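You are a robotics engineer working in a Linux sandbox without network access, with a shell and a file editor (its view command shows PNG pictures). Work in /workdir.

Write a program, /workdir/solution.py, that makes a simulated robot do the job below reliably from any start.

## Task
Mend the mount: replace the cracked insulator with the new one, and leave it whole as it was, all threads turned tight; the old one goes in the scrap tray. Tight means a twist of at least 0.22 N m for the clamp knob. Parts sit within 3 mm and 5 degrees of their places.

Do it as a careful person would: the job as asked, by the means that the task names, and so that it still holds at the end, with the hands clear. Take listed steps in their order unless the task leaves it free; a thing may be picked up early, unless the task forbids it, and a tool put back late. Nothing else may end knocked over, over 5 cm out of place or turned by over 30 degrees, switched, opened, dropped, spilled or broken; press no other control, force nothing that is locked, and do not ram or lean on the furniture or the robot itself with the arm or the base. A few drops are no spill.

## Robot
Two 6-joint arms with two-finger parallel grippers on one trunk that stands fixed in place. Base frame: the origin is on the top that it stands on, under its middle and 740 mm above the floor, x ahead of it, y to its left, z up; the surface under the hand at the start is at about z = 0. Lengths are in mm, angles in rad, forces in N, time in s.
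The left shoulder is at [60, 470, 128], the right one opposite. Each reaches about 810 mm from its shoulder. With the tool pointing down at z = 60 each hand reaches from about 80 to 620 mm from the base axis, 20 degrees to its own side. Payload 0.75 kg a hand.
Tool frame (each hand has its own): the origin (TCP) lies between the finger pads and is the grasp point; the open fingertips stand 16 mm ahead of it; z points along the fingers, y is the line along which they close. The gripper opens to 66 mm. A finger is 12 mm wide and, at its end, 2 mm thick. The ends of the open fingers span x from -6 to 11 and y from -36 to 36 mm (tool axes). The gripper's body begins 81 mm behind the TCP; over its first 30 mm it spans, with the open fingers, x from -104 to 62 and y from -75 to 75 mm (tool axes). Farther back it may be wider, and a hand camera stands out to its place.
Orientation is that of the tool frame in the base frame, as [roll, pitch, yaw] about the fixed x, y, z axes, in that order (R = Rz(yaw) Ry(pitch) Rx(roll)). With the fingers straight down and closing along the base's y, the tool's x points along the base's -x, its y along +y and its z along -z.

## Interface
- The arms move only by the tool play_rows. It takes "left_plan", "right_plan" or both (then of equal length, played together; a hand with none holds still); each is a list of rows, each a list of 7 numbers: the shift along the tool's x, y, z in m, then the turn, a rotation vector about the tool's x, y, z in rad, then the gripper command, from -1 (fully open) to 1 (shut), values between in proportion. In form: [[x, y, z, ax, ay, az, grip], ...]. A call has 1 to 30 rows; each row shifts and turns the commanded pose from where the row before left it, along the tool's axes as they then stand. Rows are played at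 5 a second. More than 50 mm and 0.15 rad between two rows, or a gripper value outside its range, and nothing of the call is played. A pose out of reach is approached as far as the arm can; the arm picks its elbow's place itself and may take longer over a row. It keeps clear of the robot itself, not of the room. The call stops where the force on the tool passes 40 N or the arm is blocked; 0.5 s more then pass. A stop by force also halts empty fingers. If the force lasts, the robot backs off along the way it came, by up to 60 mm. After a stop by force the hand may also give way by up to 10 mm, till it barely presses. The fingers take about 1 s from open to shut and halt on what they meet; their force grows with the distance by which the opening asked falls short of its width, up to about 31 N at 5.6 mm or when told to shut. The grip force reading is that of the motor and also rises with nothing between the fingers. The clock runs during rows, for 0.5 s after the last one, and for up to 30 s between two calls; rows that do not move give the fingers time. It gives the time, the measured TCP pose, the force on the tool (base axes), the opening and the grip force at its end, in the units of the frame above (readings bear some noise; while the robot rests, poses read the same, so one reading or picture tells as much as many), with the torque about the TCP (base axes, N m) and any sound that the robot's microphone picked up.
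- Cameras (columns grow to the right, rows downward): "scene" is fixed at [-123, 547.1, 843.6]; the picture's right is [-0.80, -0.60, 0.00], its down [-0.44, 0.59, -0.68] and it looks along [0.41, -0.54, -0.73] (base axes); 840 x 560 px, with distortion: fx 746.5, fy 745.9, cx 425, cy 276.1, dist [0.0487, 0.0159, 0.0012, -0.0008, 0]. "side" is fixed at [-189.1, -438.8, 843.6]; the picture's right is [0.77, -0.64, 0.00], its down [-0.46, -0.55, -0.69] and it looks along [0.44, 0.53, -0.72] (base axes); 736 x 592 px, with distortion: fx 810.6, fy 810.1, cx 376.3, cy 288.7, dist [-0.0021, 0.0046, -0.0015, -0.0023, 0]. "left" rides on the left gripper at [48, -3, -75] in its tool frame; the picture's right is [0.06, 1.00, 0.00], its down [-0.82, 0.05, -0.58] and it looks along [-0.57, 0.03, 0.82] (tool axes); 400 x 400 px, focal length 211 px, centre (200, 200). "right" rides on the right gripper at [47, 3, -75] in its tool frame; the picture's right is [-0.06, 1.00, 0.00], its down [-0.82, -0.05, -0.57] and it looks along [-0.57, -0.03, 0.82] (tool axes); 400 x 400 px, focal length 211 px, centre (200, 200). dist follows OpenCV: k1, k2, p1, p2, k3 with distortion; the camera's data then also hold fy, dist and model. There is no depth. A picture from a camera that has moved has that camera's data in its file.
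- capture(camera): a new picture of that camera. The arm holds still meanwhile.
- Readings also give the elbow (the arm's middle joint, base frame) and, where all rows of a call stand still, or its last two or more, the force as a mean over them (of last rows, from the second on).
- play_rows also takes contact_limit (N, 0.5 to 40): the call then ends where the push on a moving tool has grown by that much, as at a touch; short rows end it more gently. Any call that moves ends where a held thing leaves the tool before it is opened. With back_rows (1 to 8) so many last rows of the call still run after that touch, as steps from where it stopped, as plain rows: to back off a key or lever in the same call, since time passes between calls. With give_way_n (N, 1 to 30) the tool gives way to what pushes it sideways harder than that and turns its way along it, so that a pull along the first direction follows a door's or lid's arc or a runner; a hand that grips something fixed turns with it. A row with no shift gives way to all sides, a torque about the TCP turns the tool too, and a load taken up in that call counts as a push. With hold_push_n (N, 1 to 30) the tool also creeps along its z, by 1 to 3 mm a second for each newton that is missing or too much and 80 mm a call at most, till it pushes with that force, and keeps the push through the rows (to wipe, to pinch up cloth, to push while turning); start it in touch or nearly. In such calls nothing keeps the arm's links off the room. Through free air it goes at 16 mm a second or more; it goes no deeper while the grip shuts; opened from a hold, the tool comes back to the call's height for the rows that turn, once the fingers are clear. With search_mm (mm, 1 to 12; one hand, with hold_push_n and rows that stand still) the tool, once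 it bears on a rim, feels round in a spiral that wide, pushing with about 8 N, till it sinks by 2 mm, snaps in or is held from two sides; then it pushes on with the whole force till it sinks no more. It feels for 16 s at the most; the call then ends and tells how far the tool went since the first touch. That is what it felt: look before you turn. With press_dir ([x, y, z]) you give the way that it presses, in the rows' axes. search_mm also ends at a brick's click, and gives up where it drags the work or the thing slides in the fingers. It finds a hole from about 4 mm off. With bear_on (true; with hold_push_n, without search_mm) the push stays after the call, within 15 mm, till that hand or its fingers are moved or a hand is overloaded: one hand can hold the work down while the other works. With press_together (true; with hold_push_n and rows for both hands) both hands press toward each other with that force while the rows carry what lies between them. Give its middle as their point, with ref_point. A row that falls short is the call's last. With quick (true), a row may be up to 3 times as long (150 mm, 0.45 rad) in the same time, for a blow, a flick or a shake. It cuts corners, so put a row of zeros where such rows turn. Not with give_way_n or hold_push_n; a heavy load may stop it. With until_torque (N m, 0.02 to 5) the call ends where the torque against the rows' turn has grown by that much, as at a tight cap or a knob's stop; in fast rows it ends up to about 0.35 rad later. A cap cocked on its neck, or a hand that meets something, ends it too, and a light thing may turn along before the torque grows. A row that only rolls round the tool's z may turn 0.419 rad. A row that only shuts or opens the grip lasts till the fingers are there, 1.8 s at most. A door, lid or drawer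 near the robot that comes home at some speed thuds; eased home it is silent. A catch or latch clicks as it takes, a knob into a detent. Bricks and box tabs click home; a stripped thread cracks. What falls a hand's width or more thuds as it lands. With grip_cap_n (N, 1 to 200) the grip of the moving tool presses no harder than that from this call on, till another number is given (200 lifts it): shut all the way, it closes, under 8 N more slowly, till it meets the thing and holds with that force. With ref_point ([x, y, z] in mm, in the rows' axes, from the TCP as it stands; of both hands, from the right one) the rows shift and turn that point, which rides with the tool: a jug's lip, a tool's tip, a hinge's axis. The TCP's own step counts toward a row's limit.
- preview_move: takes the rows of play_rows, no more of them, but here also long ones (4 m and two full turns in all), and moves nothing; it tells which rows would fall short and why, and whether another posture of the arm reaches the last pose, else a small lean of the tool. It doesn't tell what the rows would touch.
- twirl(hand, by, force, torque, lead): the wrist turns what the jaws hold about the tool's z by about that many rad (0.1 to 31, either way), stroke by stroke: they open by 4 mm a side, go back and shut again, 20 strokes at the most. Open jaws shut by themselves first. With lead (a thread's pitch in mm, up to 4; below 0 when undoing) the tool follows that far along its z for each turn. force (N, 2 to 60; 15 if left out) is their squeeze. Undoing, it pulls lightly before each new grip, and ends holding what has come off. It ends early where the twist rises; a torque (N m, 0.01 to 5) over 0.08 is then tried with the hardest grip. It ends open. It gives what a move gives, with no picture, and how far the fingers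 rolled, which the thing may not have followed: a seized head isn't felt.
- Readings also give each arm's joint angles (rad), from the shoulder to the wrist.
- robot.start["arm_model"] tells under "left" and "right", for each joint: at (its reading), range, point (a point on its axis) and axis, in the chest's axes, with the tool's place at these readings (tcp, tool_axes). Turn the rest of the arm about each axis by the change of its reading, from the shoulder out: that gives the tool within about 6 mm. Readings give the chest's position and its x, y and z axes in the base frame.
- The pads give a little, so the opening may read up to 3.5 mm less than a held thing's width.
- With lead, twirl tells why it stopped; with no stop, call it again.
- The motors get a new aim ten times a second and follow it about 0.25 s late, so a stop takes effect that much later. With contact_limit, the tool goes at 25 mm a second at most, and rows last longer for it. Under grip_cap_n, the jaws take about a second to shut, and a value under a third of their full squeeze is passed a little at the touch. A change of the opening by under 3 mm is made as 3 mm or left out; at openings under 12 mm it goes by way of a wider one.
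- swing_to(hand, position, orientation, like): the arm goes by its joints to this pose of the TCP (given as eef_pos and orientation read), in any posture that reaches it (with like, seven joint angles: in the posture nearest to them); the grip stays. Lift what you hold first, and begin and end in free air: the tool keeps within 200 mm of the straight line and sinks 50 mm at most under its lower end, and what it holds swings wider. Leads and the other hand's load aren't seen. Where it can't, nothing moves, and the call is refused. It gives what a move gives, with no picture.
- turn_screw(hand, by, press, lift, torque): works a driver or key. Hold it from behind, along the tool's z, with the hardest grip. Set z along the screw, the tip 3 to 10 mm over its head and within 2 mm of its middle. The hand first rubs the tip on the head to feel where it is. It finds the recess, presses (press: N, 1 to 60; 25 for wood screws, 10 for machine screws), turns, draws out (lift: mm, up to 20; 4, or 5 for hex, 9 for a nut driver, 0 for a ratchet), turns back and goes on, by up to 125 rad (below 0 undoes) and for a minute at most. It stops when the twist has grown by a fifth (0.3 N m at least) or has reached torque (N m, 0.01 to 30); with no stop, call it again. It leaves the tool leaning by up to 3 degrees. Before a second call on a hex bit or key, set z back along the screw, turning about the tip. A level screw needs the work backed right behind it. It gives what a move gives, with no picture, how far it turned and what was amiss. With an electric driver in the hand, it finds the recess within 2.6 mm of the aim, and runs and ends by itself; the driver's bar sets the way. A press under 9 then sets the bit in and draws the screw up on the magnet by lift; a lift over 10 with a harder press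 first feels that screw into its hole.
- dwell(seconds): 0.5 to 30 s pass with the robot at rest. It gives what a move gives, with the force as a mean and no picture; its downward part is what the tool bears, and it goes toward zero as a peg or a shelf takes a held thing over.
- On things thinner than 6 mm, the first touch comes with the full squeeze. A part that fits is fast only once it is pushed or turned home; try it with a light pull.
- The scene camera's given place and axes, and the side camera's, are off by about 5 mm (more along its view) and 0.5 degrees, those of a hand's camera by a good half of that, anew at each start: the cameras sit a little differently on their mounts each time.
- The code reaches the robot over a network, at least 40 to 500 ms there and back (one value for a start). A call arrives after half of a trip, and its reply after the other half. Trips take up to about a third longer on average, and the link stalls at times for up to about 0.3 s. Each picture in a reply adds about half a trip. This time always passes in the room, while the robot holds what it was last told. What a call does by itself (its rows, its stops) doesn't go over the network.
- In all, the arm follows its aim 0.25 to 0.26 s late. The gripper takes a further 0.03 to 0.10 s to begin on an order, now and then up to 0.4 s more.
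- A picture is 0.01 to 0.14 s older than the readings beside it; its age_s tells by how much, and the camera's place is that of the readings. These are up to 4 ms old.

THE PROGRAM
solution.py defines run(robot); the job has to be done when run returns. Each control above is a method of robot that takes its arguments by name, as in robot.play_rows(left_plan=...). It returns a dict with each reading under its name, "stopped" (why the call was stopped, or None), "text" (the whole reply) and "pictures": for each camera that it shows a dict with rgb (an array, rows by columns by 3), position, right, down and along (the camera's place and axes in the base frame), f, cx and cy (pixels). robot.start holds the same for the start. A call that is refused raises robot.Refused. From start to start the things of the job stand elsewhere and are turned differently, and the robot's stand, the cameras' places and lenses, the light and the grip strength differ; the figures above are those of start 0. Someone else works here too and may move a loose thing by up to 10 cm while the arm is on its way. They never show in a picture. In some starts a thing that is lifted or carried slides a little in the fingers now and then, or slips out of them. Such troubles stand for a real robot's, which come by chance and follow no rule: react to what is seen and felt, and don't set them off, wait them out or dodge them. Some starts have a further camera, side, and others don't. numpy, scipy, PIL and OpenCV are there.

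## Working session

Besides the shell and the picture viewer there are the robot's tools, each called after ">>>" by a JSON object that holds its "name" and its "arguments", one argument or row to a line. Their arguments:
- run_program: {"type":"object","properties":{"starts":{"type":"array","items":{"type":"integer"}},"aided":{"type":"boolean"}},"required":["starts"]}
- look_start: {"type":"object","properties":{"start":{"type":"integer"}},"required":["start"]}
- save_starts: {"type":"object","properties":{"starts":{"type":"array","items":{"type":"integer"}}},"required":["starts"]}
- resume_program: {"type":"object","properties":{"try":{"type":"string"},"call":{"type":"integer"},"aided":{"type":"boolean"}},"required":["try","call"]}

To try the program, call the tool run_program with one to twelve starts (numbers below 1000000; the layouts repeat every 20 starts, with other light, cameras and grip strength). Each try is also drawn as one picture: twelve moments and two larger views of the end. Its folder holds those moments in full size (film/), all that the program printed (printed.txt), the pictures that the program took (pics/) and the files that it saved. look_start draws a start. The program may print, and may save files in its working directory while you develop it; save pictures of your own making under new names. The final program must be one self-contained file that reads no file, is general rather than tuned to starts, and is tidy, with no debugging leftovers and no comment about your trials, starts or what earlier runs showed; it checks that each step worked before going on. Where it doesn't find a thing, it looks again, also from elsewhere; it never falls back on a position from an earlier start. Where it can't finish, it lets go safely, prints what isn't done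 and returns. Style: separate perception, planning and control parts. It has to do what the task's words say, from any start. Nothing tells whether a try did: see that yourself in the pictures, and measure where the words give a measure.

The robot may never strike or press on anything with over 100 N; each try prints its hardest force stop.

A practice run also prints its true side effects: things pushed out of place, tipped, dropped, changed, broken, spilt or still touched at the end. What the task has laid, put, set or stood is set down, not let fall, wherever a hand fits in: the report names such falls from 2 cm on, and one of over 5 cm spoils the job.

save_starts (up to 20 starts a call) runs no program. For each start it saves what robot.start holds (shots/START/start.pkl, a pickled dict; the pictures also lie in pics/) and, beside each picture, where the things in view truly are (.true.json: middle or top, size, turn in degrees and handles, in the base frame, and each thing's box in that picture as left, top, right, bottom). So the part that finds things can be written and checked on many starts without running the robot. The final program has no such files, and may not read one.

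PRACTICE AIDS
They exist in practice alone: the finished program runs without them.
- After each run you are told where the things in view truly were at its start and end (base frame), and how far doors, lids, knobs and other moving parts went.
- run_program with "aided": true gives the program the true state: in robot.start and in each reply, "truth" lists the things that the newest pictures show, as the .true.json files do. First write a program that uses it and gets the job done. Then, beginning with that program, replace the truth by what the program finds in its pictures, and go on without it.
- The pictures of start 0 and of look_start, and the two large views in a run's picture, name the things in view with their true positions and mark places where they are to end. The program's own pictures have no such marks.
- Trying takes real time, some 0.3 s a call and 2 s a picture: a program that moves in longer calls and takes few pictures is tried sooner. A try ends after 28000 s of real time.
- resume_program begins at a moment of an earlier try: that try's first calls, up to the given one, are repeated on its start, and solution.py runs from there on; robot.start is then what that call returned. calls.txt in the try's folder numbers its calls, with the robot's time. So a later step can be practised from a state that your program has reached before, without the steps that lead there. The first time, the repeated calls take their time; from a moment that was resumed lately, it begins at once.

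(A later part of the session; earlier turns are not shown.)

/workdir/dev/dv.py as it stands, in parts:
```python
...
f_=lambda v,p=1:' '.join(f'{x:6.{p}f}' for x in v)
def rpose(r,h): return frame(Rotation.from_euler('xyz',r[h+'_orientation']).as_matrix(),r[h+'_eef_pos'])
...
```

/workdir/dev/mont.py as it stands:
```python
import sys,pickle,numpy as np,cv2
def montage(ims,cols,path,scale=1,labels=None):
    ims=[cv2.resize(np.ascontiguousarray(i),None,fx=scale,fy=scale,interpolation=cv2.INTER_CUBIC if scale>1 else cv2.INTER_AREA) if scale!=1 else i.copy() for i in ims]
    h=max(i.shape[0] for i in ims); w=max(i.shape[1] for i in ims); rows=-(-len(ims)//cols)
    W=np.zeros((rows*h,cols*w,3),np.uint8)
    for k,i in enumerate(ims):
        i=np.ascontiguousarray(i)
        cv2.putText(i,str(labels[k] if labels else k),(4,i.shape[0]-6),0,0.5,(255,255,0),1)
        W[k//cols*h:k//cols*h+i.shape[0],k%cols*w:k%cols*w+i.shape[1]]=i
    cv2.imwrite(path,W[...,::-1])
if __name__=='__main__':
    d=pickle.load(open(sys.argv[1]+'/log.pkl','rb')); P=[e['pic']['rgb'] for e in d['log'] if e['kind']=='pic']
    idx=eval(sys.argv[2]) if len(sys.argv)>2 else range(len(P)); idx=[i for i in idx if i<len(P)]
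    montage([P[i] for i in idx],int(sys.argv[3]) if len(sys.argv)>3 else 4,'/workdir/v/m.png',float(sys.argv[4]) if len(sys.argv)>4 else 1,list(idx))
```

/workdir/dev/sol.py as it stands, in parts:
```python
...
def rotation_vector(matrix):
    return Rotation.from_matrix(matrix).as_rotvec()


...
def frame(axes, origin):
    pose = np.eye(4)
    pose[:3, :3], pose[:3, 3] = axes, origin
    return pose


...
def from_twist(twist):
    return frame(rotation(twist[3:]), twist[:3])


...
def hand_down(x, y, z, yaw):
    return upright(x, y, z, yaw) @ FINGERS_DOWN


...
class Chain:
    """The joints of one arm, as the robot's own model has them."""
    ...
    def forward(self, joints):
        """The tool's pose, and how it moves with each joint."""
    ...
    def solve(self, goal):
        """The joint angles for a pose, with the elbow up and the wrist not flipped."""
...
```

```bash
cd /workdir; cat > dev/an9.py <<'E'
from dv import *
import sys
d=pickle.load(open(sys.argv[1]+'/log.pkl','rb')); s=d['start']
ch={h:Chain(s['arm_model'][h],np.array(s['chest position'])) for h in('left','right')}; cmd={h:rpose(s,h) for h in ch}; q={h:ch[h].solve(cmd[h]) for h in ch}
for h in ch:
    T=cmd[h]; w=rotation_vector(hand_down(0,0,0,0)[:3,:3]@T[:3,:3].T); J=ch[h].forward(q[h])[1]; print(h,w,J[3:,1]@w)
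    qq=q[h].copy(); qq[1]+=J[3:,1]@w*float(sys.argv[2]); cmd[h]=frame(hand_down(0,0,0,0)[:3,:3],ch[h].forward(qq)[0][:3,3])
for e in d['log']:
    if e['kind']!='play_rows': continue
    h='left' if 'left_plan' in e['kw'] else 'right'; rows=e['kw'][h+'_plan']
    for r in rows: cmd[h]=cmd[h]@from_twist(np.array(r[:6])*(1000,1000,1000,1,1,1))
    T=rpose(e['r'],h); n=ch[h].solve(T); c=ch[h].solve(cmd[h])
    if abs(n-q[h])[1]>.012: print(e['n'],h[0],'r %.0f z %.0f'%(np.linalg.norm(T[:2,3]-ch[h].shoulder[:2]),T[2,3]),'| dq',f_(np.clip((n-q[h])*1e3,-99,99),0),'| lag',f_((c-n)*1e3,0))
    q[h]=n
E
python dev/an9.py runs/013_start6 1 | sed 's/   */ /g'
```

```text
left [-0.01059975 -0.00899148 0.00164029] -0.013897489783060622
right [ 0.01059975 -0.00899148 -0.00164029] -0.013888768127729658
2 l r 215 z 305 | dq -99 -99 99 13 99 -99 | lag 4 -19 3 -4 9 7
4 r r 212 z 304 | dq -99 -99 99 13 42 -99 | lag 6 -13 -5 -5 7 7
7 r r 337 z 249 | dq 99 99 -99 -41 -99 58 | lag 3 5 -13 -0 -3 1
9 r r 396 z 249 | dq 93 99 -99 36 73 99 | lag -0 2 -13 4 6 4
11 r r 331 z 256 | dq -74 -99 99 5 -28 -69 | lag -4 -26 8 4 -8 2
13 r r 220 z 307 | dq -99 -99 99 11 99 -99 | lag -4 -17 3 -1 9 -3
14 l r 348 z 247 | dq 99 99 -99 -44 -99 58 | lag 0 -1 -12 4 2 2
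16 l r 396 z 250 | dq 92 99 -99 49 42 99 | lag 2 -1 -11 7 1 8
18 l r 333 z 250 | dq -57 -99 99 6 -65 -53 | lag -11 -26 -3 5 3 -4
20 l r 224 z 307 | dq -99 -99 99 18 99 -99 | lag -6 -24 5 -5 5 -4
21 r r 466 z 142 | dq 99 99 -99 -33 -99 99 | lag 3 -0 -6 1 -2 4
26 r r 466 z 108 | dq -6 18 -13 6 8 -9 | lag 6 1 8 -4 -3 9
71 r r 355 z 114 | dq -35 -99 99 4 -99 99 | lag 6 -26 7 -4 -4 19
72 r r 353 z 95 | dq 13 24 38 -13 -58 26 | lag 5 7 6 -3 -3 4
74 r r 351 z 34 | dq -3 99 84 6 -99 -16 | lag 2 11 3 -1 -5 2
75 r r 353 z 23 | dq -1 29 3 -7 -31 3 | lag 5 11 10 -5 -15 12
78 r r 351 z 66 | dq -3 -77 -60 0 99 -9 | lag 4 -26 -8 -3 -0 10
80 r r 218 z 306 | dq -99 -99 -99 32 99 99 | lag 21 -21 -12 -7 6 28
81 l r 474 z 140 | dq 99 99 -99 -45 -99 -99 | lag 3 -4 -8 -2 -6 1
```

```bash
cd /workdir && wc -l src/*.py && cat src/0_head.py src/1_shapes.py
```

```text
  178 src/0_head.py
  173 src/1_shapes.py
  370 src/2_perception.py
  141 src/3_observer.py
  147 src/4_planning.py
  138 src/5_control.py
  361 src/6_job.py
 1508 total
"""Replace the cracked insulator of the electrode mount.

The mount is a plate with two studs. Each stud bears an insulator, both pass
through the feed bar and the holder, and a knob clamps each of them.

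Parts of this file: geometry, shapes, perception, planning, control, the job.
Lengths are in mm and angles in rad. Poses are 4 x 4 matrices in the base frame.
"""
from collections import namedtuple

import cv2
import numpy as np
from scipy import ndimage
from scipy.optimize import least_squares
from scipy.spatial.transform import Rotation


# =============================================================================
# Geometry
# =============================================================================

def rotation(vector):
    return cv2.Rodrigues(np.asarray(vector, float))[0]


def rotation_vector(matrix):
    return Rotation.from_matrix(matrix).as_rotvec()


def squared_up(axes):
    """The rotation whose columns are nearest to these three axes."""
    u, _, v = np.linalg.svd(np.array(axes, float).T)
    return u @ v


def frame(axes, origin):
    pose = np.eye(4)
    pose[:3, :3], pose[:3, 3] = axes, origin
    return pose


def shift(x, y, z):
    return frame(np.eye(3), (x, y, z))


def turn(x, y, z):
    return frame(rotation((x, y, z)), (0, 0, 0))


def upright(x, y, z, yaw=0.0):
    return frame(rotation((0, 0, yaw)), (x, y, z))


def inverse(pose):
    return frame(pose[:3, :3].T, -pose[:3, :3].T @ pose[:3, 3])


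def carry(pose, points):
    return np.asarray(points, float) @ pose[:3, :3].T + pose[:3, 3]


def from_twist(twist):
    return frame(rotation(twist[3:]), twist[:3])


def to_twist(pose):
    return np.r_[pose[:3, 3], rotation_vector(pose[:3, :3])]


def nudged(pose, twist):
    """The pose shifted and turned about its own origin, along the base axes."""
    return frame(rotation(twist[3:]) @ pose[:3, :3], pose[:3, 3] + twist[:3])


def between(start, end, share):
    """The pose at that share of the straight way from start to end."""
    return start @ from_twist(share * to_twist(inverse(start) @ end))


def yaw_of(pose):
    return np.arctan2(pose[1, 0], pose[0, 0])


def lean_of(pose):
    return np.arccos(np.clip(pose[2, 2], -1, 1))


def wrapped(angle, period=2 * np.pi):
    return (angle + period / 2) % period - period / 2


def apart(first, second):
    """Level distance between two poses."""
    return np.linalg.norm(first[:2, 3] - second[:2, 3])


def unit(vectors):
    return vectors / (np.linalg.norm(vectors, axis=-1, keepdims=True) + 1e-12)


def spread(*deviations):
    """A covariance matrix with these standard deviations."""
    return np.diag(np.square(np.hstack(deviations).astype(float)))


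FINGERS_DOWN = turn(0, np.pi, 0)


def hand_down(x, y, z, yaw):
    return upright(x, y, z, yaw) @ FINGERS_DOWN


def hand_yaw(pose):
    """The yaw of a hand whose fingers close along a level line, however it is pitched."""
    return np.arctan2(-pose[0, 1], pose[1, 1])


def raised(pose, by):
    return shift(0, 0, by) @ pose


def at_height(pose, z):
    return raised(pose, z - pose[2, 3])


class Chain:
    """The joints of one arm, as the robot's own model has them."""

    REACH, NEAREST, MOST_SPIN = 585.0, 190.0, 2.85

    def __init__(self, model, chest):
        moving = [number for number, (low, high) in enumerate(model["range"]) if high > low]
        self.rest = np.array(model["at"])[moving]
        self.pivots = np.array(model["point"])[moving] + chest
        self.axes = unit(np.array(model["axis"])[moving])
        self.tool = frame(squared_up(model["tool_axes"]), np.array(model["tcp"]) + chest)
        self.shoulder = self.pivots[1]
        self.hand_length = np.linalg.norm(self.tool[:3, 3] - self.pivots[4])

    def forward(self, joints):
        """The tool's pose, and how it moves with each joint."""
        pose, axes, pivots = np.eye(4), [], []
        for axis, pivot, angle in zip(self.axes, self.pivots, joints - self.rest):
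            axes.append(pose[:3, :3] @ axis)
            pivots.append(carry(pose, pivot))
            turned = rotation(axis * angle)
            pose = pose @ frame(turned, pivot - turned @ pivot)
        pose = pose @ self.tool
        return pose, np.c_[np.cross(axes, pose[:3, 3] - pivots), axes].T

    def solve(self, goal):
        """The joint angles for a pose, with the elbow up and the wrist not flipped."""
        joints = self.rest.copy()
        joints[0] = self.bearing(goal[:3, 3]) * np.sign(self.axes[0, 2])
        joints[5] = -self.spin(goal[:3, 3], hand_yaw(goal)) * np.sign(self.axes[5] @ self.tool[:3, 2])
        for _ in range(40):
            pose, slopes = self.forward(joints)
            miss = np.r_[goal[:3, 3] - pose[:3, 3], rotation_vector(goal[:3, :3] @ pose[:3, :3].T)]
            step = np.linalg.lstsq(slopes, miss, rcond=None)[0]
            joints += step / max(1, abs(step).max() / 0.3)
            if abs(step).max() < 1e-4:
                break
        return joints

    def bearing(self, points):
        return np.arctan2(points[..., 1] - self.shoulder[1], points[..., 0] - self.shoulder[0])

    def spin(self, points, yaw):
        """How far the last joint has to roll for a hand at these points to have this yaw."""
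        return wrapped(yaw - self.bearing(points))

    def slack(self, points, fingers=(0, 0, -1)):
        """How far within the arm's reach these places of the TCP are; below 0 they are out of it."""
        wrist = points - self.hand_length * np.asarray(fingers) - self.shoulder
        return np.minimum(self.REACH - np.linalg.norm(wrist, axis=-1),
                          np.linalg.norm(wrist[..., :2], axis=-1) - self.NEAREST)


# =============================================================================
# Shapes: what the things look like, each with its origin under its middle
# =============================================================================

# Colour of each stuff beside the bench: red over green, green over blue, brightness.
TINTS = {
    "bench": (0.0, 0.0, 0.0), "blue": (-0.10, -0.22, -0.09), "label": (0.0, 0.0, 0.04),
    "bolt": (-0.02, -0.07, -0.18), "brass": (0.0, 0.10, -0.04), "copper": (0.22, 0.11, -0.05),
    "red": (0.35, 0.0, -0.15), "black": (0.0, 0.0, -0.22), "metal": (0.0, 0.0, 0.02),
    "yellow": (0.10, 0.32, -0.02), "shade": (0.0, 0.0, -0.28), "glaze": (0.0, 0.0, 0.0),
}
STUFFS = list(TINTS)
GLAZE = STUFFS.index("glaze")   # mirrors the lamps, so it may have any tint
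TINT_TABLE = np.array(list(TINTS.values()))


def circle_span(origin, rays, centre, radius):
    """Where rays enter and leave an upright, endless cylinder."""
    offset = origin[:2] - centre
    a = (rays[:, :2] ** 2).sum(1) + 1e-12
    b = rays[:, :2] @ offset
    square = b * b - a * (offset @ offset - radius ** 2)
    root = np.sqrt(np.maximum(square, 0))
    return np.where(square > 0, (-b - root) / a, np.inf), (-b + root) / a


def slab_span(origin, rays, low, high):
    """Where rays enter and leave the space between two values of one coordinate."""
    rays = np.where(abs(rays) < 1e-9, 1e-9, rays)
    first, second = (low - origin) / rays, (high - origin) / rays
    return np.minimum(first, second), np.maximum(first, second)


def ring(centre, radius, z, step):
    count = max(10, int(2 * np.pi * radius / step))
    angles = np.arange(count) * 2 * np.pi / count
    cos, sin, zero = np.cos(angles), np.sin(angles), np.zeros(count)
    return np.c_[centre[0] + radius * cos, centre[1] + radius * sin, zero + z], np.c_[-sin, cos, zero]


def line(start, end, step):
    start, end = np.asarray(start, float), np.asarray(end, float)
    count = max(1, int(np.linalg.norm(end - start) / step))
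    shares = (np.arange(count)[:, None] + 0.5) / count
    return start + shares * (end - start), np.tile(unit(end - start), (count, 1))


class Prism:
    """An upright solid with holes through it. Only a crisp one has edges to measure."""

    def __init__(self, stuff, low, high, at=(0, 0), holes=(), crisp=True, ends=None):
        self.stuff, self.ends, self.low, self.high = STUFFS.index(stuff), STUFFS.index(ends or stuff), low, high
        self.at, self.holes, self.crisp = np.array(at, float), holes, crisp

    def hit(self, origin, rays):
        """How far along each ray it is met, and the stuff seen there."""
        side_in, side_out = self.span(origin, rays)
        cap_in, cap_out = slab_span(origin[2], rays[:, 2], self.low, self.high)
        enter, leave = np.maximum(side_in, cap_in), np.minimum(side_out, cap_out)
        depth = np.where((enter < leave) & (enter > 0), enter, np.inf)
        stuff = np.where(cap_in > side_in, self.ends, self.stuff)
        for centre in self.holes:
            hole_in, hole_out = circle_span(origin, rays, np.array(centre), HOLE_RADIUS)
            inside = (hole_in < depth) & (depth < hole_out)
            depth = np.where(inside, np.where(hole_out < leave, hole_out, np.inf), depth)
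            stuff[inside] = STUFFS.index("shade")
        return depth, stuff

    def edges(self, eye, step):
        """Points and tangents of the lines that may show as edges from the eye."""
        face = self.high if eye[2] > self.high else self.low
        rims = [ring(centre, HOLE_RADIUS, face, step / 2) for centre in self.holes]
        return rims + self.outline(eye, step)


class Block(Prism):
    def __init__(self, stuff, size, low, high, **more):
        super().__init__(stuff, low, high, **more)
        self.half = np.array(size) / 2

    def span(self, origin, rays):
        enter, leave = slab_span(origin[:2], rays[:, :2], self.at - self.half, self.at + self.half)
        return enter.max(1), leave.min(1)

    def outline(self, eye, step):
        corners = self.at + self.half * np.array([(-1, -1), (1, -1), (1, 1), (-1, 1)])
        levels = (self.low, self.high) if self.high - self.low > 1 else (self.high,)
        lines = [line((*corners[k - 1], z), (*corners[k], z), step) for k in range(4) for z in levels]
        return lines + [line((*corner, self.low), (*corner, self.high), step) for corner in corners]


class Post(Prism):
    def __init__(self, stuff, radius, low, high, **more):
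        super().__init__(stuff, low, high, **more)
        self.radius = radius

    def span(self, origin, rays):
        return circle_span(origin, rays, self.at, self.radius)

    def outline(self, eye, step):
        levels = (self.low, self.high) if self.high - self.low > 1 else (self.high,)
        lines = [ring(self.at, self.radius, z, min(step, self.radius / 3)) for z in levels]
        offset = eye[:2] - self.at
        if np.linalg.norm(offset) > 1.2 * self.radius and self.high - self.low > step:
            for side in (-1, 1):
                angle = np.arctan2(offset[1], offset[0]) + side * np.arccos(self.radius / np.linalg.norm(offset))
                foot = self.at + self.radius * np.array([np.cos(angle), np.sin(angle)])
                lines.append(line((*foot, self.low), (*foot, self.high), step))
        return lines


HOLE_RADIUS = 5.9
STUD_PLACES = (-55.0, 55.0)
PLATE_TOP, BAR_SEAT, HOLDER_SEAT, KNOB_SEAT, STUD_TOP = 15.0, 60.0, 68.0, 82.0, 90.5
TRAY_FLOOR = 4.0

# size: across, along, height; grip_z: height of the TCP over the foot when it is held.
Shape = namedtuple("Shape", "solids size grip_z round")
BAR_HOLES = [(0, y) for y in STUD_PLACES]


def insulator(stuff):
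    return Shape([Post(stuff, 20.3, 0, 45, holes=[(0, 0)], ends="glaze")], (41, 41, 45), 43.0, True)


PLATE = Shape(
    [Block("blue", (100, 220), 0, PLATE_TOP), Block("label", (13, 61), PLATE_TOP, 15.2, at=(-40, 0))]
    + [Post("bolt", 3.7, PLATE_TOP, 15.4, at=(x, y)) for x in (-38, 38) for y in (-98, 98)]
    + [Post("brass", 5.0, PLATE_TOP, STUD_TOP - 0.7, at=(0, y)) for y in STUD_PLACES],
    (100, 220, PLATE_TOP), None, False)
SOUND_INSULATOR, CRACKED_INSULATOR = insulator("red"), insulator("black")
BAR = Shape([Block("copper", (30, 170), 0, 8, holes=BAR_HOLES)], (30, 170, 8), 17.5, False)
HOLDER = Shape(
    [Block("metal", (42, 150), 0, 14, holes=BAR_HOLES)]
    + [Block("metal", (5, 40), 14, 22, at=(x, 0), crisp=False) for x in (-18.5, 18.5)],
    (42, 150, 22), 18.5, False)
KNOB = Shape([Post("black", 17.7, 10, 24), Post("black", 10.0, 0, 10, crisp=False)], (36, 36, 24), 22.0, True)
TRAY = Shape([Block("yellow", (117, 147), 0, 34.5)], (120, 150, 35), None, False)


class Thing:
    """A thing on the bench, and where it is believed to be."""

    def __init__(self, name, shape, pose=None):
        self.name, self.shape, self.pose = name, shape, np.eye(4) if pose is None else pose
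        self.mounted = False

    def at(self, pose):
        return Thing(self.name, self.shape, pose)

    def middle(self):
        return carry(self.pose, (0, 0, self.shape.size[2] / 2))


def first_hit(things, eye, rays):
    """For each ray: how far it gets, the stuff that it meets and the number of the thing (-1: none)."""
    depth = np.full(len(rays), np.inf)
    stuff, owner = np.zeros(len(rays), int), np.full(len(rays), -1)
    for number, thing in enumerate(things):
        local_eye, local_rays = carry(inverse(thing.pose), eye), rays @ thing.pose[:3, :3]
        for solid in thing.shape.solids:
            met, seen = solid.hit(local_eye, local_rays)
            nearer = met < depth
            depth[nearer], stuff[nearer], owner[nearer] = met[nearer], seen[nearer], number
    return depth, stuff, owner


def finger_outline(side, width):
    """Corners of a finger in the tool frame, as its camera sees it: back, tip, tip, root."""
    corners = np.array([(13.7, 14.9, -14), (7.4, 2.7, 16), (7.4, 0, 16), (-2.1, 0, 16), (-14.5, 2.9, -24)])
    return (corners + (0, width / 2, 0)) * (1, side, 1)
```

```bash
cd /workdir && cat src/2_perception.py
```

```text
# =============================================================================
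# Perception
# =============================================================================

EDGE_NOISE = 0.8      # px; allows for errors that the points of one edge have in common
EDGE_SPACING = 3.5    # px between the points that are measured
WIDE, NEAR, CLOSE = (12, 9, 6, 4, 2.5, 2), (7, 4.5, 3, 2), (4, 2.5, 2)   # px searched, pass by pass

Edges = namedtuple("Edges", "points pixels normals expected")
Fit = namedtuple("Fit", "pose twist information support count")
Sighting = namedtuple("Sighting", "pose score")


def nearest(image, pixels):
    column = np.clip(np.round(pixels[..., 0]), 0, image.shape[1] - 1).astype(int)
    row = np.clip(np.round(pixels[..., 1]), 0, image.shape[0] - 1).astype(int)
    return image[row, column]


def sample(image, pixels):
    pixels = pixels.astype(np.float32)
    return cv2.remap(image, pixels[..., 0], pixels[..., 1], cv2.INTER_LINEAR, borderMode=cv2.BORDER_REPLICATE)


class View:
    """A picture with its camera. Its pose starts as the one that was reported."""

    def __init__(self, picture):
        self.colour = cv2.GaussianBlur(picture["rgb"].astype(np.float32), (0, 0), 0.6)
        self.focal = np.array([picture["f"], picture.get("fy", picture["f"])])
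        self.centre = np.array([picture["cx"], picture["cy"]]) - 0.5
        self.distortion = picture.get("dist")
        self.pose = frame(squared_up([picture["right"], picture["down"], picture["along"]]), picture["position"])
        self.open = np.zeros(self.colour.shape[:2], np.uint8)
        self.open[3:-3, 3:-3] = 1
        self.tint = self._tints()
        self.shows_mount = self.shows_load = False

    def _tints(self):
        """The picture in the terms of TINTS, with the camera's colour cast taken out."""
        pixels = self.colour[::4, ::4].reshape(-1, 3)
        grey = pixels[(pixels.min(1) > 0.65 * pixels.max(1)) & (pixels.sum(1) > np.median(pixels.sum(1)))]
        white = np.median(grey, axis=0) if len(grey) > 50 else np.full(3, 150.0)
        red, green, blue = np.moveaxis(self.colour * (160 / white), -1, 0)
        total = red + green + blue + 30
        return np.dstack([(red - green) / total, (green - blue) / total, 0.2 * np.log(total / 510)]).astype(np.float32)

    @property
    def eye(self):
        return self.pose[:3, 3]

    def project(self, points, pose=None):
        local = carry(inverse(self.pose if pose is None else pose), points)
        depth = np.maximum(local[..., 2], 1e-3)
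        x, y = np.clip(local[..., 0] / depth, -4, 4), np.clip(local[..., 1] / depth, -4, 4)
        if self.distortion is not None:
            k1, k2, p1, p2, k3 = self.distortion
            r2 = np.minimum(x * x + y * y, 1.5)
            gain = 1 + k1 * r2 + k2 * r2 ** 2 + k3 * r2 ** 3
            x, y = (x * gain + 2 * p1 * x * y + p2 * (r2 + 2 * x * x),
                    y * gain + 2 * p2 * x * y + p1 * (r2 + 2 * y * y))
        return np.stack([x, y], -1) * self.focal + self.centre

    def shows(self, pixels):
        """Whether these pixels lie in the picture and clear of the fingers."""
        return nearest(self.open, pixels) > 0

    def hide_fingers(self, camera_on_hand, width):
        rows, columns = self.open.shape
        fingers = np.zeros_like(self.open)
        for side, border in ((-1, -50), (1, columns + 50)):
            back, *tip, root = self.project(finger_outline(side, width), camera_on_hand)
            bottom = tip[-1] + (root - tip[-1]) * (rows - tip[-1][1]) / (root[1] - tip[-1][1]) - (side * 25, 0)
            corners = [(border, back[1] - 12), back, *tip, root, bottom, (border, rows)]
            cv2.fillPoly(fingers, [np.round(corners).astype(np.int32)], 1)
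        self.open[cv2.dilate(fingers, np.ones((7, 7), np.uint8)) > 0] = 0

    def sharpen(self, pixels, normals):
        """Move edge points to where the colour is half way between its two sides."""
        steps = np.arange(-2.5, 2.51, 0.25)
        colours = sample(self.colour, pixels[:, None] + steps[:, None] * normals[:, None])
        after = colours[:, -2:].mean(1, keepdims=True)
        contrast = colours[:, :2].mean(1, keepdims=True) - after
        share = ((colours - after) * contrast).sum(-1) / ((contrast ** 2).sum(-1) + 1)
        share = np.clip(share, -0.1, 1.1)
        return pixels + ((share[:, 1:] + share[:, :-1]).sum(1) / 8 - 2.5)[:, None] * normals


def predict_edges(view, thing, others):
    """Points on the thing's edges that the view should show, with normals and the change of tint across them."""
    local_eye = carry(inverse(thing.pose), view.eye)
    step = EDGE_SPACING * np.linalg.norm(thing.middle() - view.eye) / view.focal[0]
    lines = [edge for solid in thing.shape.solids if solid.crisp for edge in solid.edges(local_eye, step)]
    points, tangents = (np.vstack(part) for part in zip(*lines))
    rays = carry(thing.pose, points) - view.eye
    distance = np.linalg.norm(rays, axis=1)
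    across = unit(np.cross(rays, tangents @ thing.pose[:3, :3].T)) * (distance / view.focal[0])[:, None]
    probes = np.vstack([rays + offset * across for offset in (-2.5, -0.02, 0.02, 2.5)])
    depth, stuff, owner = (part.reshape(4, -1) for part in first_hit([thing, *others], view.eye, probes))
    in_front = (depth - 1) * distance
    pixels = view.project(view.eye + rays)
    normals = unit(view.project(view.eye + rays + across) - pixels)
    along = unit(view.project(view.eye + rays + 0.1 * tangents @ thing.pose[:3, :3].T) - pixels)
    normals = unit(normals - along * (normals * along).sum(1, keepdims=True))
    shown = ((stuff[1] != stuff[2]) & (stuff[0] == stuff[1]) & (stuff[2] == stuff[3])
             & (in_front[1:3] > -3).all(0) & ((owner == 0) | (in_front > -8)).all(0) & view.shows(pixels))
    change = (TINT_TABLE[stuff[2]] - TINT_TABLE[stuff[1]]) * (stuff[1:3] != GLAZE).all(0)[:, None]
    return points[shown], pixels[shown], normals[shown], change[shown]


def edge_strength(difference, change):
    """How much a difference of tints looks like the expected change. If none is expected, any will do."""
    faint = np.linalg.norm(change, axis=-1) < 0.05
    return np.where(faint, np.linalg.norm(difference * (0.5, 0.5, 2), axis=-1), (difference * unit(change)).sum(-1))


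def measure_edges(view, thing, others, reach):
    """Look for each predicted edge point within reach pixels across its edge."""
    points, pixels, normals, change = predict_edges(view, thing, others)
    if not len(points):
        return Edges(points, pixels, normals, 0)
    steps = np.arange(-reach - 1, reach + 1.01, 0.5)
    probes = pixels[:, None] + steps[:, None] * normals[:, None]
    tints = sample(view.tint, probes)
    strength = edge_strength(tints[:, 4:] - tints[:, :-4], change[:, None]) * view.shows(probes[:, 2:-2])
    best = (strength * (1 - 0.4 * (steps[2:-2] / reach) ** 2)).argmax(1)
    every = np.arange(len(points))
    found = strength[every, best] > np.maximum(0.018, 0.12 * np.linalg.norm(change, axis=1))
    pixels = view.sharpen(probes[every, best + 2], normals)
    return Edges(points[found], pixels[found], normals[found], len(points))


def fit_pose(view, thing, covariance, others=(), riders=(), reaches=NEAR, start=None):
    """Lay a thing's edges onto the picture.

    The covariance tells how far the thing may be from its believed pose, in its own axes.
    Others and riders only hide edges or lie behind them; riders move with the thing.
    """
    prior = np.linalg.inv(covariance)
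    twist = np.zeros(6) if start is None else to_twist(inverse(thing.pose) @ start)
    nudges = np.diag([1e-2] * 3 + [1e-4] * 3)
    for reach in reaches:
        pose = thing.pose @ from_twist(twist)
        around = [*others, *(rider.at(pose @ inverse(thing.pose) @ rider.pose) for rider in riders)]
        edges = measure_edges(view, thing.at(pose), around, reach)
        if len(edges.points) < 6:
            return Fit(thing.pose, np.zeros(6), np.zeros((6, 6)), 0.0, 0)

        def misses(trial):
            pixels = view.project(carry(thing.pose @ from_twist(trial), edges.points))
            return ((pixels - edges.pixels) * edges.normals).sum(1)

        for _ in range(4):
            miss = misses(twist)
            slopes = np.array([(misses(twist + nudge) - miss) / nudge.sum() for nudge in nudges]).T
            weights = 1 / (1 + (miss / (0.3 * reach)) ** 2) / max(EDGE_NOISE, 0.3 * reach) ** 2
            information = slopes.T @ (slopes * weights[:, None])
            twist = twist - np.linalg.solve(information + prior, slopes.T @ (weights * miss) + prior @ twist)
    count = int((abs(misses(twist)) < 1.5).sum())
    return Fit(thing.pose @ from_twist(twist), twist, information, count / edges.expected, count)


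def find_camera_on_hand(view, reported, width):
    """Where the camera truly sits in the tool frame, from the outline of the open fingers.

    Gives the pose and its covariance, or None if the fingers do not stand out from what lies behind them.
    """
    points, tangents, insides = [], [], []
    for side in (-1, 1):
        back, outer, near, far, root = finger_outline(side, width)
        for start, end, first, last in ((outer, back, 0.1, 0.8), (near, far, 0.2, 0.8), (far, root, 0.08, 0.9)):
            points.append(start + np.linspace(first, last, 10)[:, None] * (end - start))
            tangents.append(np.tile(unit(end - start), (10, 1)))
            insides.append(np.tile((3, side * (width / 2 + 2), 0), (10, 1)))
    points, tangents, insides = np.vstack(points), np.vstack(tangents), np.vstack(insides)
    pixels = view.project(points, reported)
    normals = unit(view.project(points + tangents, reported) - pixels)[:, ::-1] * (1, -1)
    normals *= np.sign(((pixels - view.project(insides, reported)) * normals).sum(1))[:, None]
    brightness = view.tint[..., 2].copy()
    shifts = np.mgrid[-22:23, -22:23].reshape(2, -1).T
    for finger in (slice(0, 30), slice(30, 60)):
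        tried = pixels[finger] + shifts[:, None]
        rise = sample(brightness, tried + 2 * normals[finger]) - sample(brightness, tried - 2 * normals[finger])
        pixels[finger] += shifts[np.minimum(rise, 0.15).sum(1).argmax()]
    steps = np.arange(-6, 6.01, 0.5)
    profile = sample(brightness, pixels[:, None] + steps[:, None] * normals[:, None])
    pixels = view.sharpen(pixels + steps[2:-2][(profile[:, 4:] - profile[:, :-4]).argmax(1), None] * normals, normals)
    leeway = np.array([2.0, 2.0, 4.0, 0.005, 0.005, 0.005])

    def misses(scaled):
        found = view.project(points, reported @ from_twist(scaled * leeway))
        return np.r_[((found - pixels) * normals).sum(1) / EDGE_NOISE, scaled]

    result = least_squares(misses, np.zeros(6), loss="soft_l1")
    if (abs(result.fun[:60]) < 1).reshape(6, 10).mean(1).min() < 0.6:
        return None
    covariance = np.linalg.inv(result.jac.T @ result.jac) * np.outer(leeway, leeway)
    return reported @ from_twist(result.x * leeway), covariance


def resembles(tints, stuff):
    """Whether each tint could be that of the stuff, in any light."""
    expected = TINT_TABLE[stuff]
    full, chroma = np.linalg.norm(expected[..., :2], axis=-1), np.linalg.norm(tints[..., :2], axis=-1)
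    along = (tints[..., :2] * unit(expected[..., :2])).sum(-1)
    coloured = (along > 0.3 * full) & (along > 0.85 * chroma)
    grey = (chroma < 0.1) & ((tints[..., 2] < -0.1) == (expected[..., 2] < -0.1))
    return np.where(full > 0.15, coloured, grey)


def colour_match(view, thing, others):
    """The share of a thing's visible surface that has its colour."""
    grid = np.mgrid[-0.4:0.41:0.1, -0.4:0.41:0.1, 0.2:0.81:0.3].reshape(3, -1).T
    points = carry(thing.pose, grid * thing.shape.size)
    _, stuff, owner = first_hit([thing, *others], view.eye, points - view.eye)
    pixels = view.project(points)
    seen = (owner == 0) & (stuff != GLAZE) & view.shows(pixels)
    return ((resembles(nearest(view.tint, pixels), stuff) & seen).sum() + 1) / (seen.sum() + 1)


def search(view, thing, others, centre, radius, yaws, count=4):
    """The poses near a level place at which a thing's edges best match the picture, best first."""
    spacing = max(2.0, 2.5 * np.linalg.norm(np.r_[centre, 0] - view.eye) / view.focal[0])
    offsets = np.arange(-radius, radius + 0.1, spacing)
    places = centre + np.stack(np.meshgrid(offsets, offsets), -1).reshape(-1, 2)
    places = places[np.linalg.norm(places - centre, axis=1) <= radius]
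    level = thing.pose[:3, 3] * (0, 0, 1)
    middles = np.c_[places, np.full(len(places), thing.middle()[2])]
    pixels = view.project(middles)
    coloured = resembles(view.tint, thing.shape.solids[0].stuff) & (view.open > 0)
    gaps = nearest(cv2.distanceTransform((~coloured).astype(np.uint8), cv2.DIST_L2, 3), pixels)
    half_width = 0.5 * thing.shape.size[0] * view.focal[0] / np.linalg.norm(middles - view.eye, axis=1)
    places = places[view.shows(pixels) & (gaps < half_width)]
    if not len(places):
        return []
    tint = cv2.GaussianBlur(view.tint, (0, 0), 1.0)
    patches = np.unique(np.round((places - centre) / 50), axis=0, return_inverse=True)[1].ravel()
    found = []
    for yaw in yaws:
        axes = rotation((0, 0, yaw)) @ thing.pose[:3, :3]
        for patch in range(patches.max() + 1):
            here = places[patches == patch]
            sample_place = here[np.linalg.norm(here - here.mean(0), axis=1).argmin()]
            trial = thing.at(frame(axes, np.r_[sample_place, 0] + level))
            points, _, normals, change = predict_edges(view, trial, others)
            if len(points) < 12:
                continue
            some = np.linspace(0, len(points) - 1, min(len(points), 60)).astype(int)
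            pixels = view.project(points[some] @ axes.T + level + np.c_[here, np.zeros(len(here))][:, None])
            difference = sample(tint, pixels + 2 * normals[some]) - sample(tint, pixels - 2 * normals[some])
            full = np.maximum(0.04, 0.5 * np.linalg.norm(change[some], axis=1))
            scores = (np.clip(edge_strength(difference, change[some]) / full, -0.5, 1) * view.shows(pixels)).sum(1)
            found.append((scores.max() / (len(some) + 8), frame(axes, np.r_[here[scores.argmax()], 0] + level)))
    poses = []
    for _, pose in sorted(found, key=lambda entry: -entry[0]):
        if len(poses) < count and all(apart(pose, other) > 15 for other in poses):
            poses.append(pose)
    return poses


def judge(view, thing, fit, others):
    """From 0 to 1, how surely the picture shows the thing at its fitted pose."""
    return fit.support * min(1, fit.count / 25) * min(1, 2 * colour_match(view, thing.at(fit.pose), others))


def recognise(view, thing, others, centre, radius, yaws, covariance):
    """The likeliest pose of a thing within the radius of a level place, and how sure that is."""
    best = Sighting(thing.pose, 0.0)
    for pose in search(view, thing, others, centre, radius, yaws):
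        fit = fit_pose(view, thing.at(pose), covariance, others)
        best = max(best, Sighting(fit.pose, judge(view, thing, fit, others)), key=lambda sighting: sighting.score)
    return best


def triangulate(first, second):
    """Points of the room that two pictures of a hand camera both show as corners."""
    greys = [view.colour.mean(2) for view in (first, second)]
    inner = cv2.erode(first.open, np.ones((11, 11), np.uint8))
    corners = cv2.goodFeaturesToTrack(greys[0], 500, 0.01, 6, mask=inner)
    if corners is None:
        return np.zeros((0, 3))
    patch = np.mgrid[-5:6, -5:6].reshape(2, -1).T
    depths = 1 / np.linspace(1 / 900, 1 / 120, 200)
    points = []
    for pixels in corners + patch:
        rays = np.c_[(pixels - first.centre) / first.focal, np.ones(len(patch))]
        tried = carry(first.pose, depths[:, None, None] * rays)
        seen = second.project(tried)
        own, other = sample(greys[0], pixels[None]), sample(greys[1], seen)
        likeness = unit(other - other.mean(1, keepdims=True)) @ unit(own - own.mean())[0] * second.shows(seen).all(1)
        best = likeness.argmax()
        rivals = likeness[abs(np.arange(len(depths)) - best) > 8]
        if likeness[best] > max(0.85, rivals.max() + 0.1) and 0 < best < len(depths) - 1:
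            points.append(tried[best].mean(0))
    points = np.reshape(points, (-1, 3))
    return points[(np.linalg.norm(points[:, None] - points, axis=-1) < 45).sum(1) >= 4]


class HandEye:
    """Where a hand and its camera truly are for given joint readings.

    A Kalman filter learns the errors from pictures of the mount, which is fixed. They are: the arm's stand,
    the zeros of its joints, a sag that changes as it moves, and the camera's seat on the hand.
    """

    STAND, ZEROS, SAG, CAMERA = (slice(start, start + 6) for start in (0, 6, 12, 18))
    SAG_SPREAD = spread([1.2] * 3, [0.005] * 3)
    PICTURE_SPREAD = spread([0.15] * 3, [0.0015] * 3)

    def __init__(self, chain, reported_camera):
        self.chain, self.reported_camera = chain, reported_camera
        self.errors = np.zeros(24)
        self.covariance = spread([8, 8, 1.5, 0.003, 0.003, 0.015], [0.012, 0.012, 0.017, 0.035, 0.035, 0.07],
                                 np.zeros(6), [2, 2, 4], [0.005] * 3)
        self.covariance[self.SAG, self.SAG] = self.SAG_SPREAD
        self.knows_fingers = self.knows_mount = False

    def _stand(self, errors):
        return shift(*self.chain.shoulder) @ from_twist(errors[self.STAND]) @ shift(*-self.chain.shoulder)

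    def tool(self, joints, errors=None):
        errors = self.errors if errors is None else errors
        return nudged(self._stand(errors) @ self.chain.forward(joints + errors[self.ZEROS])[0], errors[self.SAG])

    def camera_on_hand(self, errors=None):
        return self.reported_camera @ from_twist((self.errors if errors is None else errors)[self.CAMERA])

    def camera(self, joints, errors=None):
        return self.tool(joints, errors) @ self.camera_on_hand(errors)

    def joints_for(self, goal):
        unsagged = nudged(goal, -self.errors[self.SAG])
        return self.chain.solve(inverse(self._stand(self.errors)) @ unsagged) - self.errors[self.ZEROS]

    def moved(self, distance):
        kept = np.exp(-distance / 800)
        self.errors[self.SAG] *= kept
        self.covariance[self.SAG] *= kept
        self.covariance[:, self.SAG] *= kept
        self.covariance[self.SAG, self.SAG] += (1 - kept ** 2) * self.SAG_SPREAD

    def learn_fingers(self, view, width):
        found = find_camera_on_hand(view, self.reported_camera, width)
        if found:
            slopes = np.eye(24)[self.CAMERA]
            gain = self.covariance @ slopes.T @ np.linalg.inv(slopes @ self.covariance @ slopes.T + found[1])
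            self.errors += gain @ (to_twist(inverse(self.reported_camera) @ found[0]) - slopes @ self.errors)
            self.covariance -= gain @ slopes @ self.covariance
            self.knows_fingers = True

    def _slopes(self, joints, pose):
        """How each error would seem to move a thing at this pose, in the thing's axes."""
        believed = inverse(pose) @ self.camera(joints)
        return np.array([to_twist(believed @ inverse(self.camera(joints, self.errors + nudge)) @ pose) / 1e-4
                         for nudge in 1e-4 * np.eye(24)]).T

    def leeway(self, joints, pose):
        """The covariance of where a thing at this pose may seem to be."""
        slopes = self._slopes(joints, pose)
        return slopes @ self.covariance @ slopes.T + self.PICTURE_SPREAD

    def learn(self, joints, pose, fit):
        """Take in the fit of a fixed thing that was made with its leeway."""
        link, leeway = self.covariance @ self._slopes(joints, pose).T, self.leeway(joints, pose)
        self.errors += link @ np.linalg.solve(leeway, fit.twist)
        self.covariance -= link @ fit.information @ np.linalg.solve(np.eye(6) + leeway @ fit.information, link.T)
        self.covariance = (self.covariance + self.covariance.T) / 2
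        self.knows_mount = True
```

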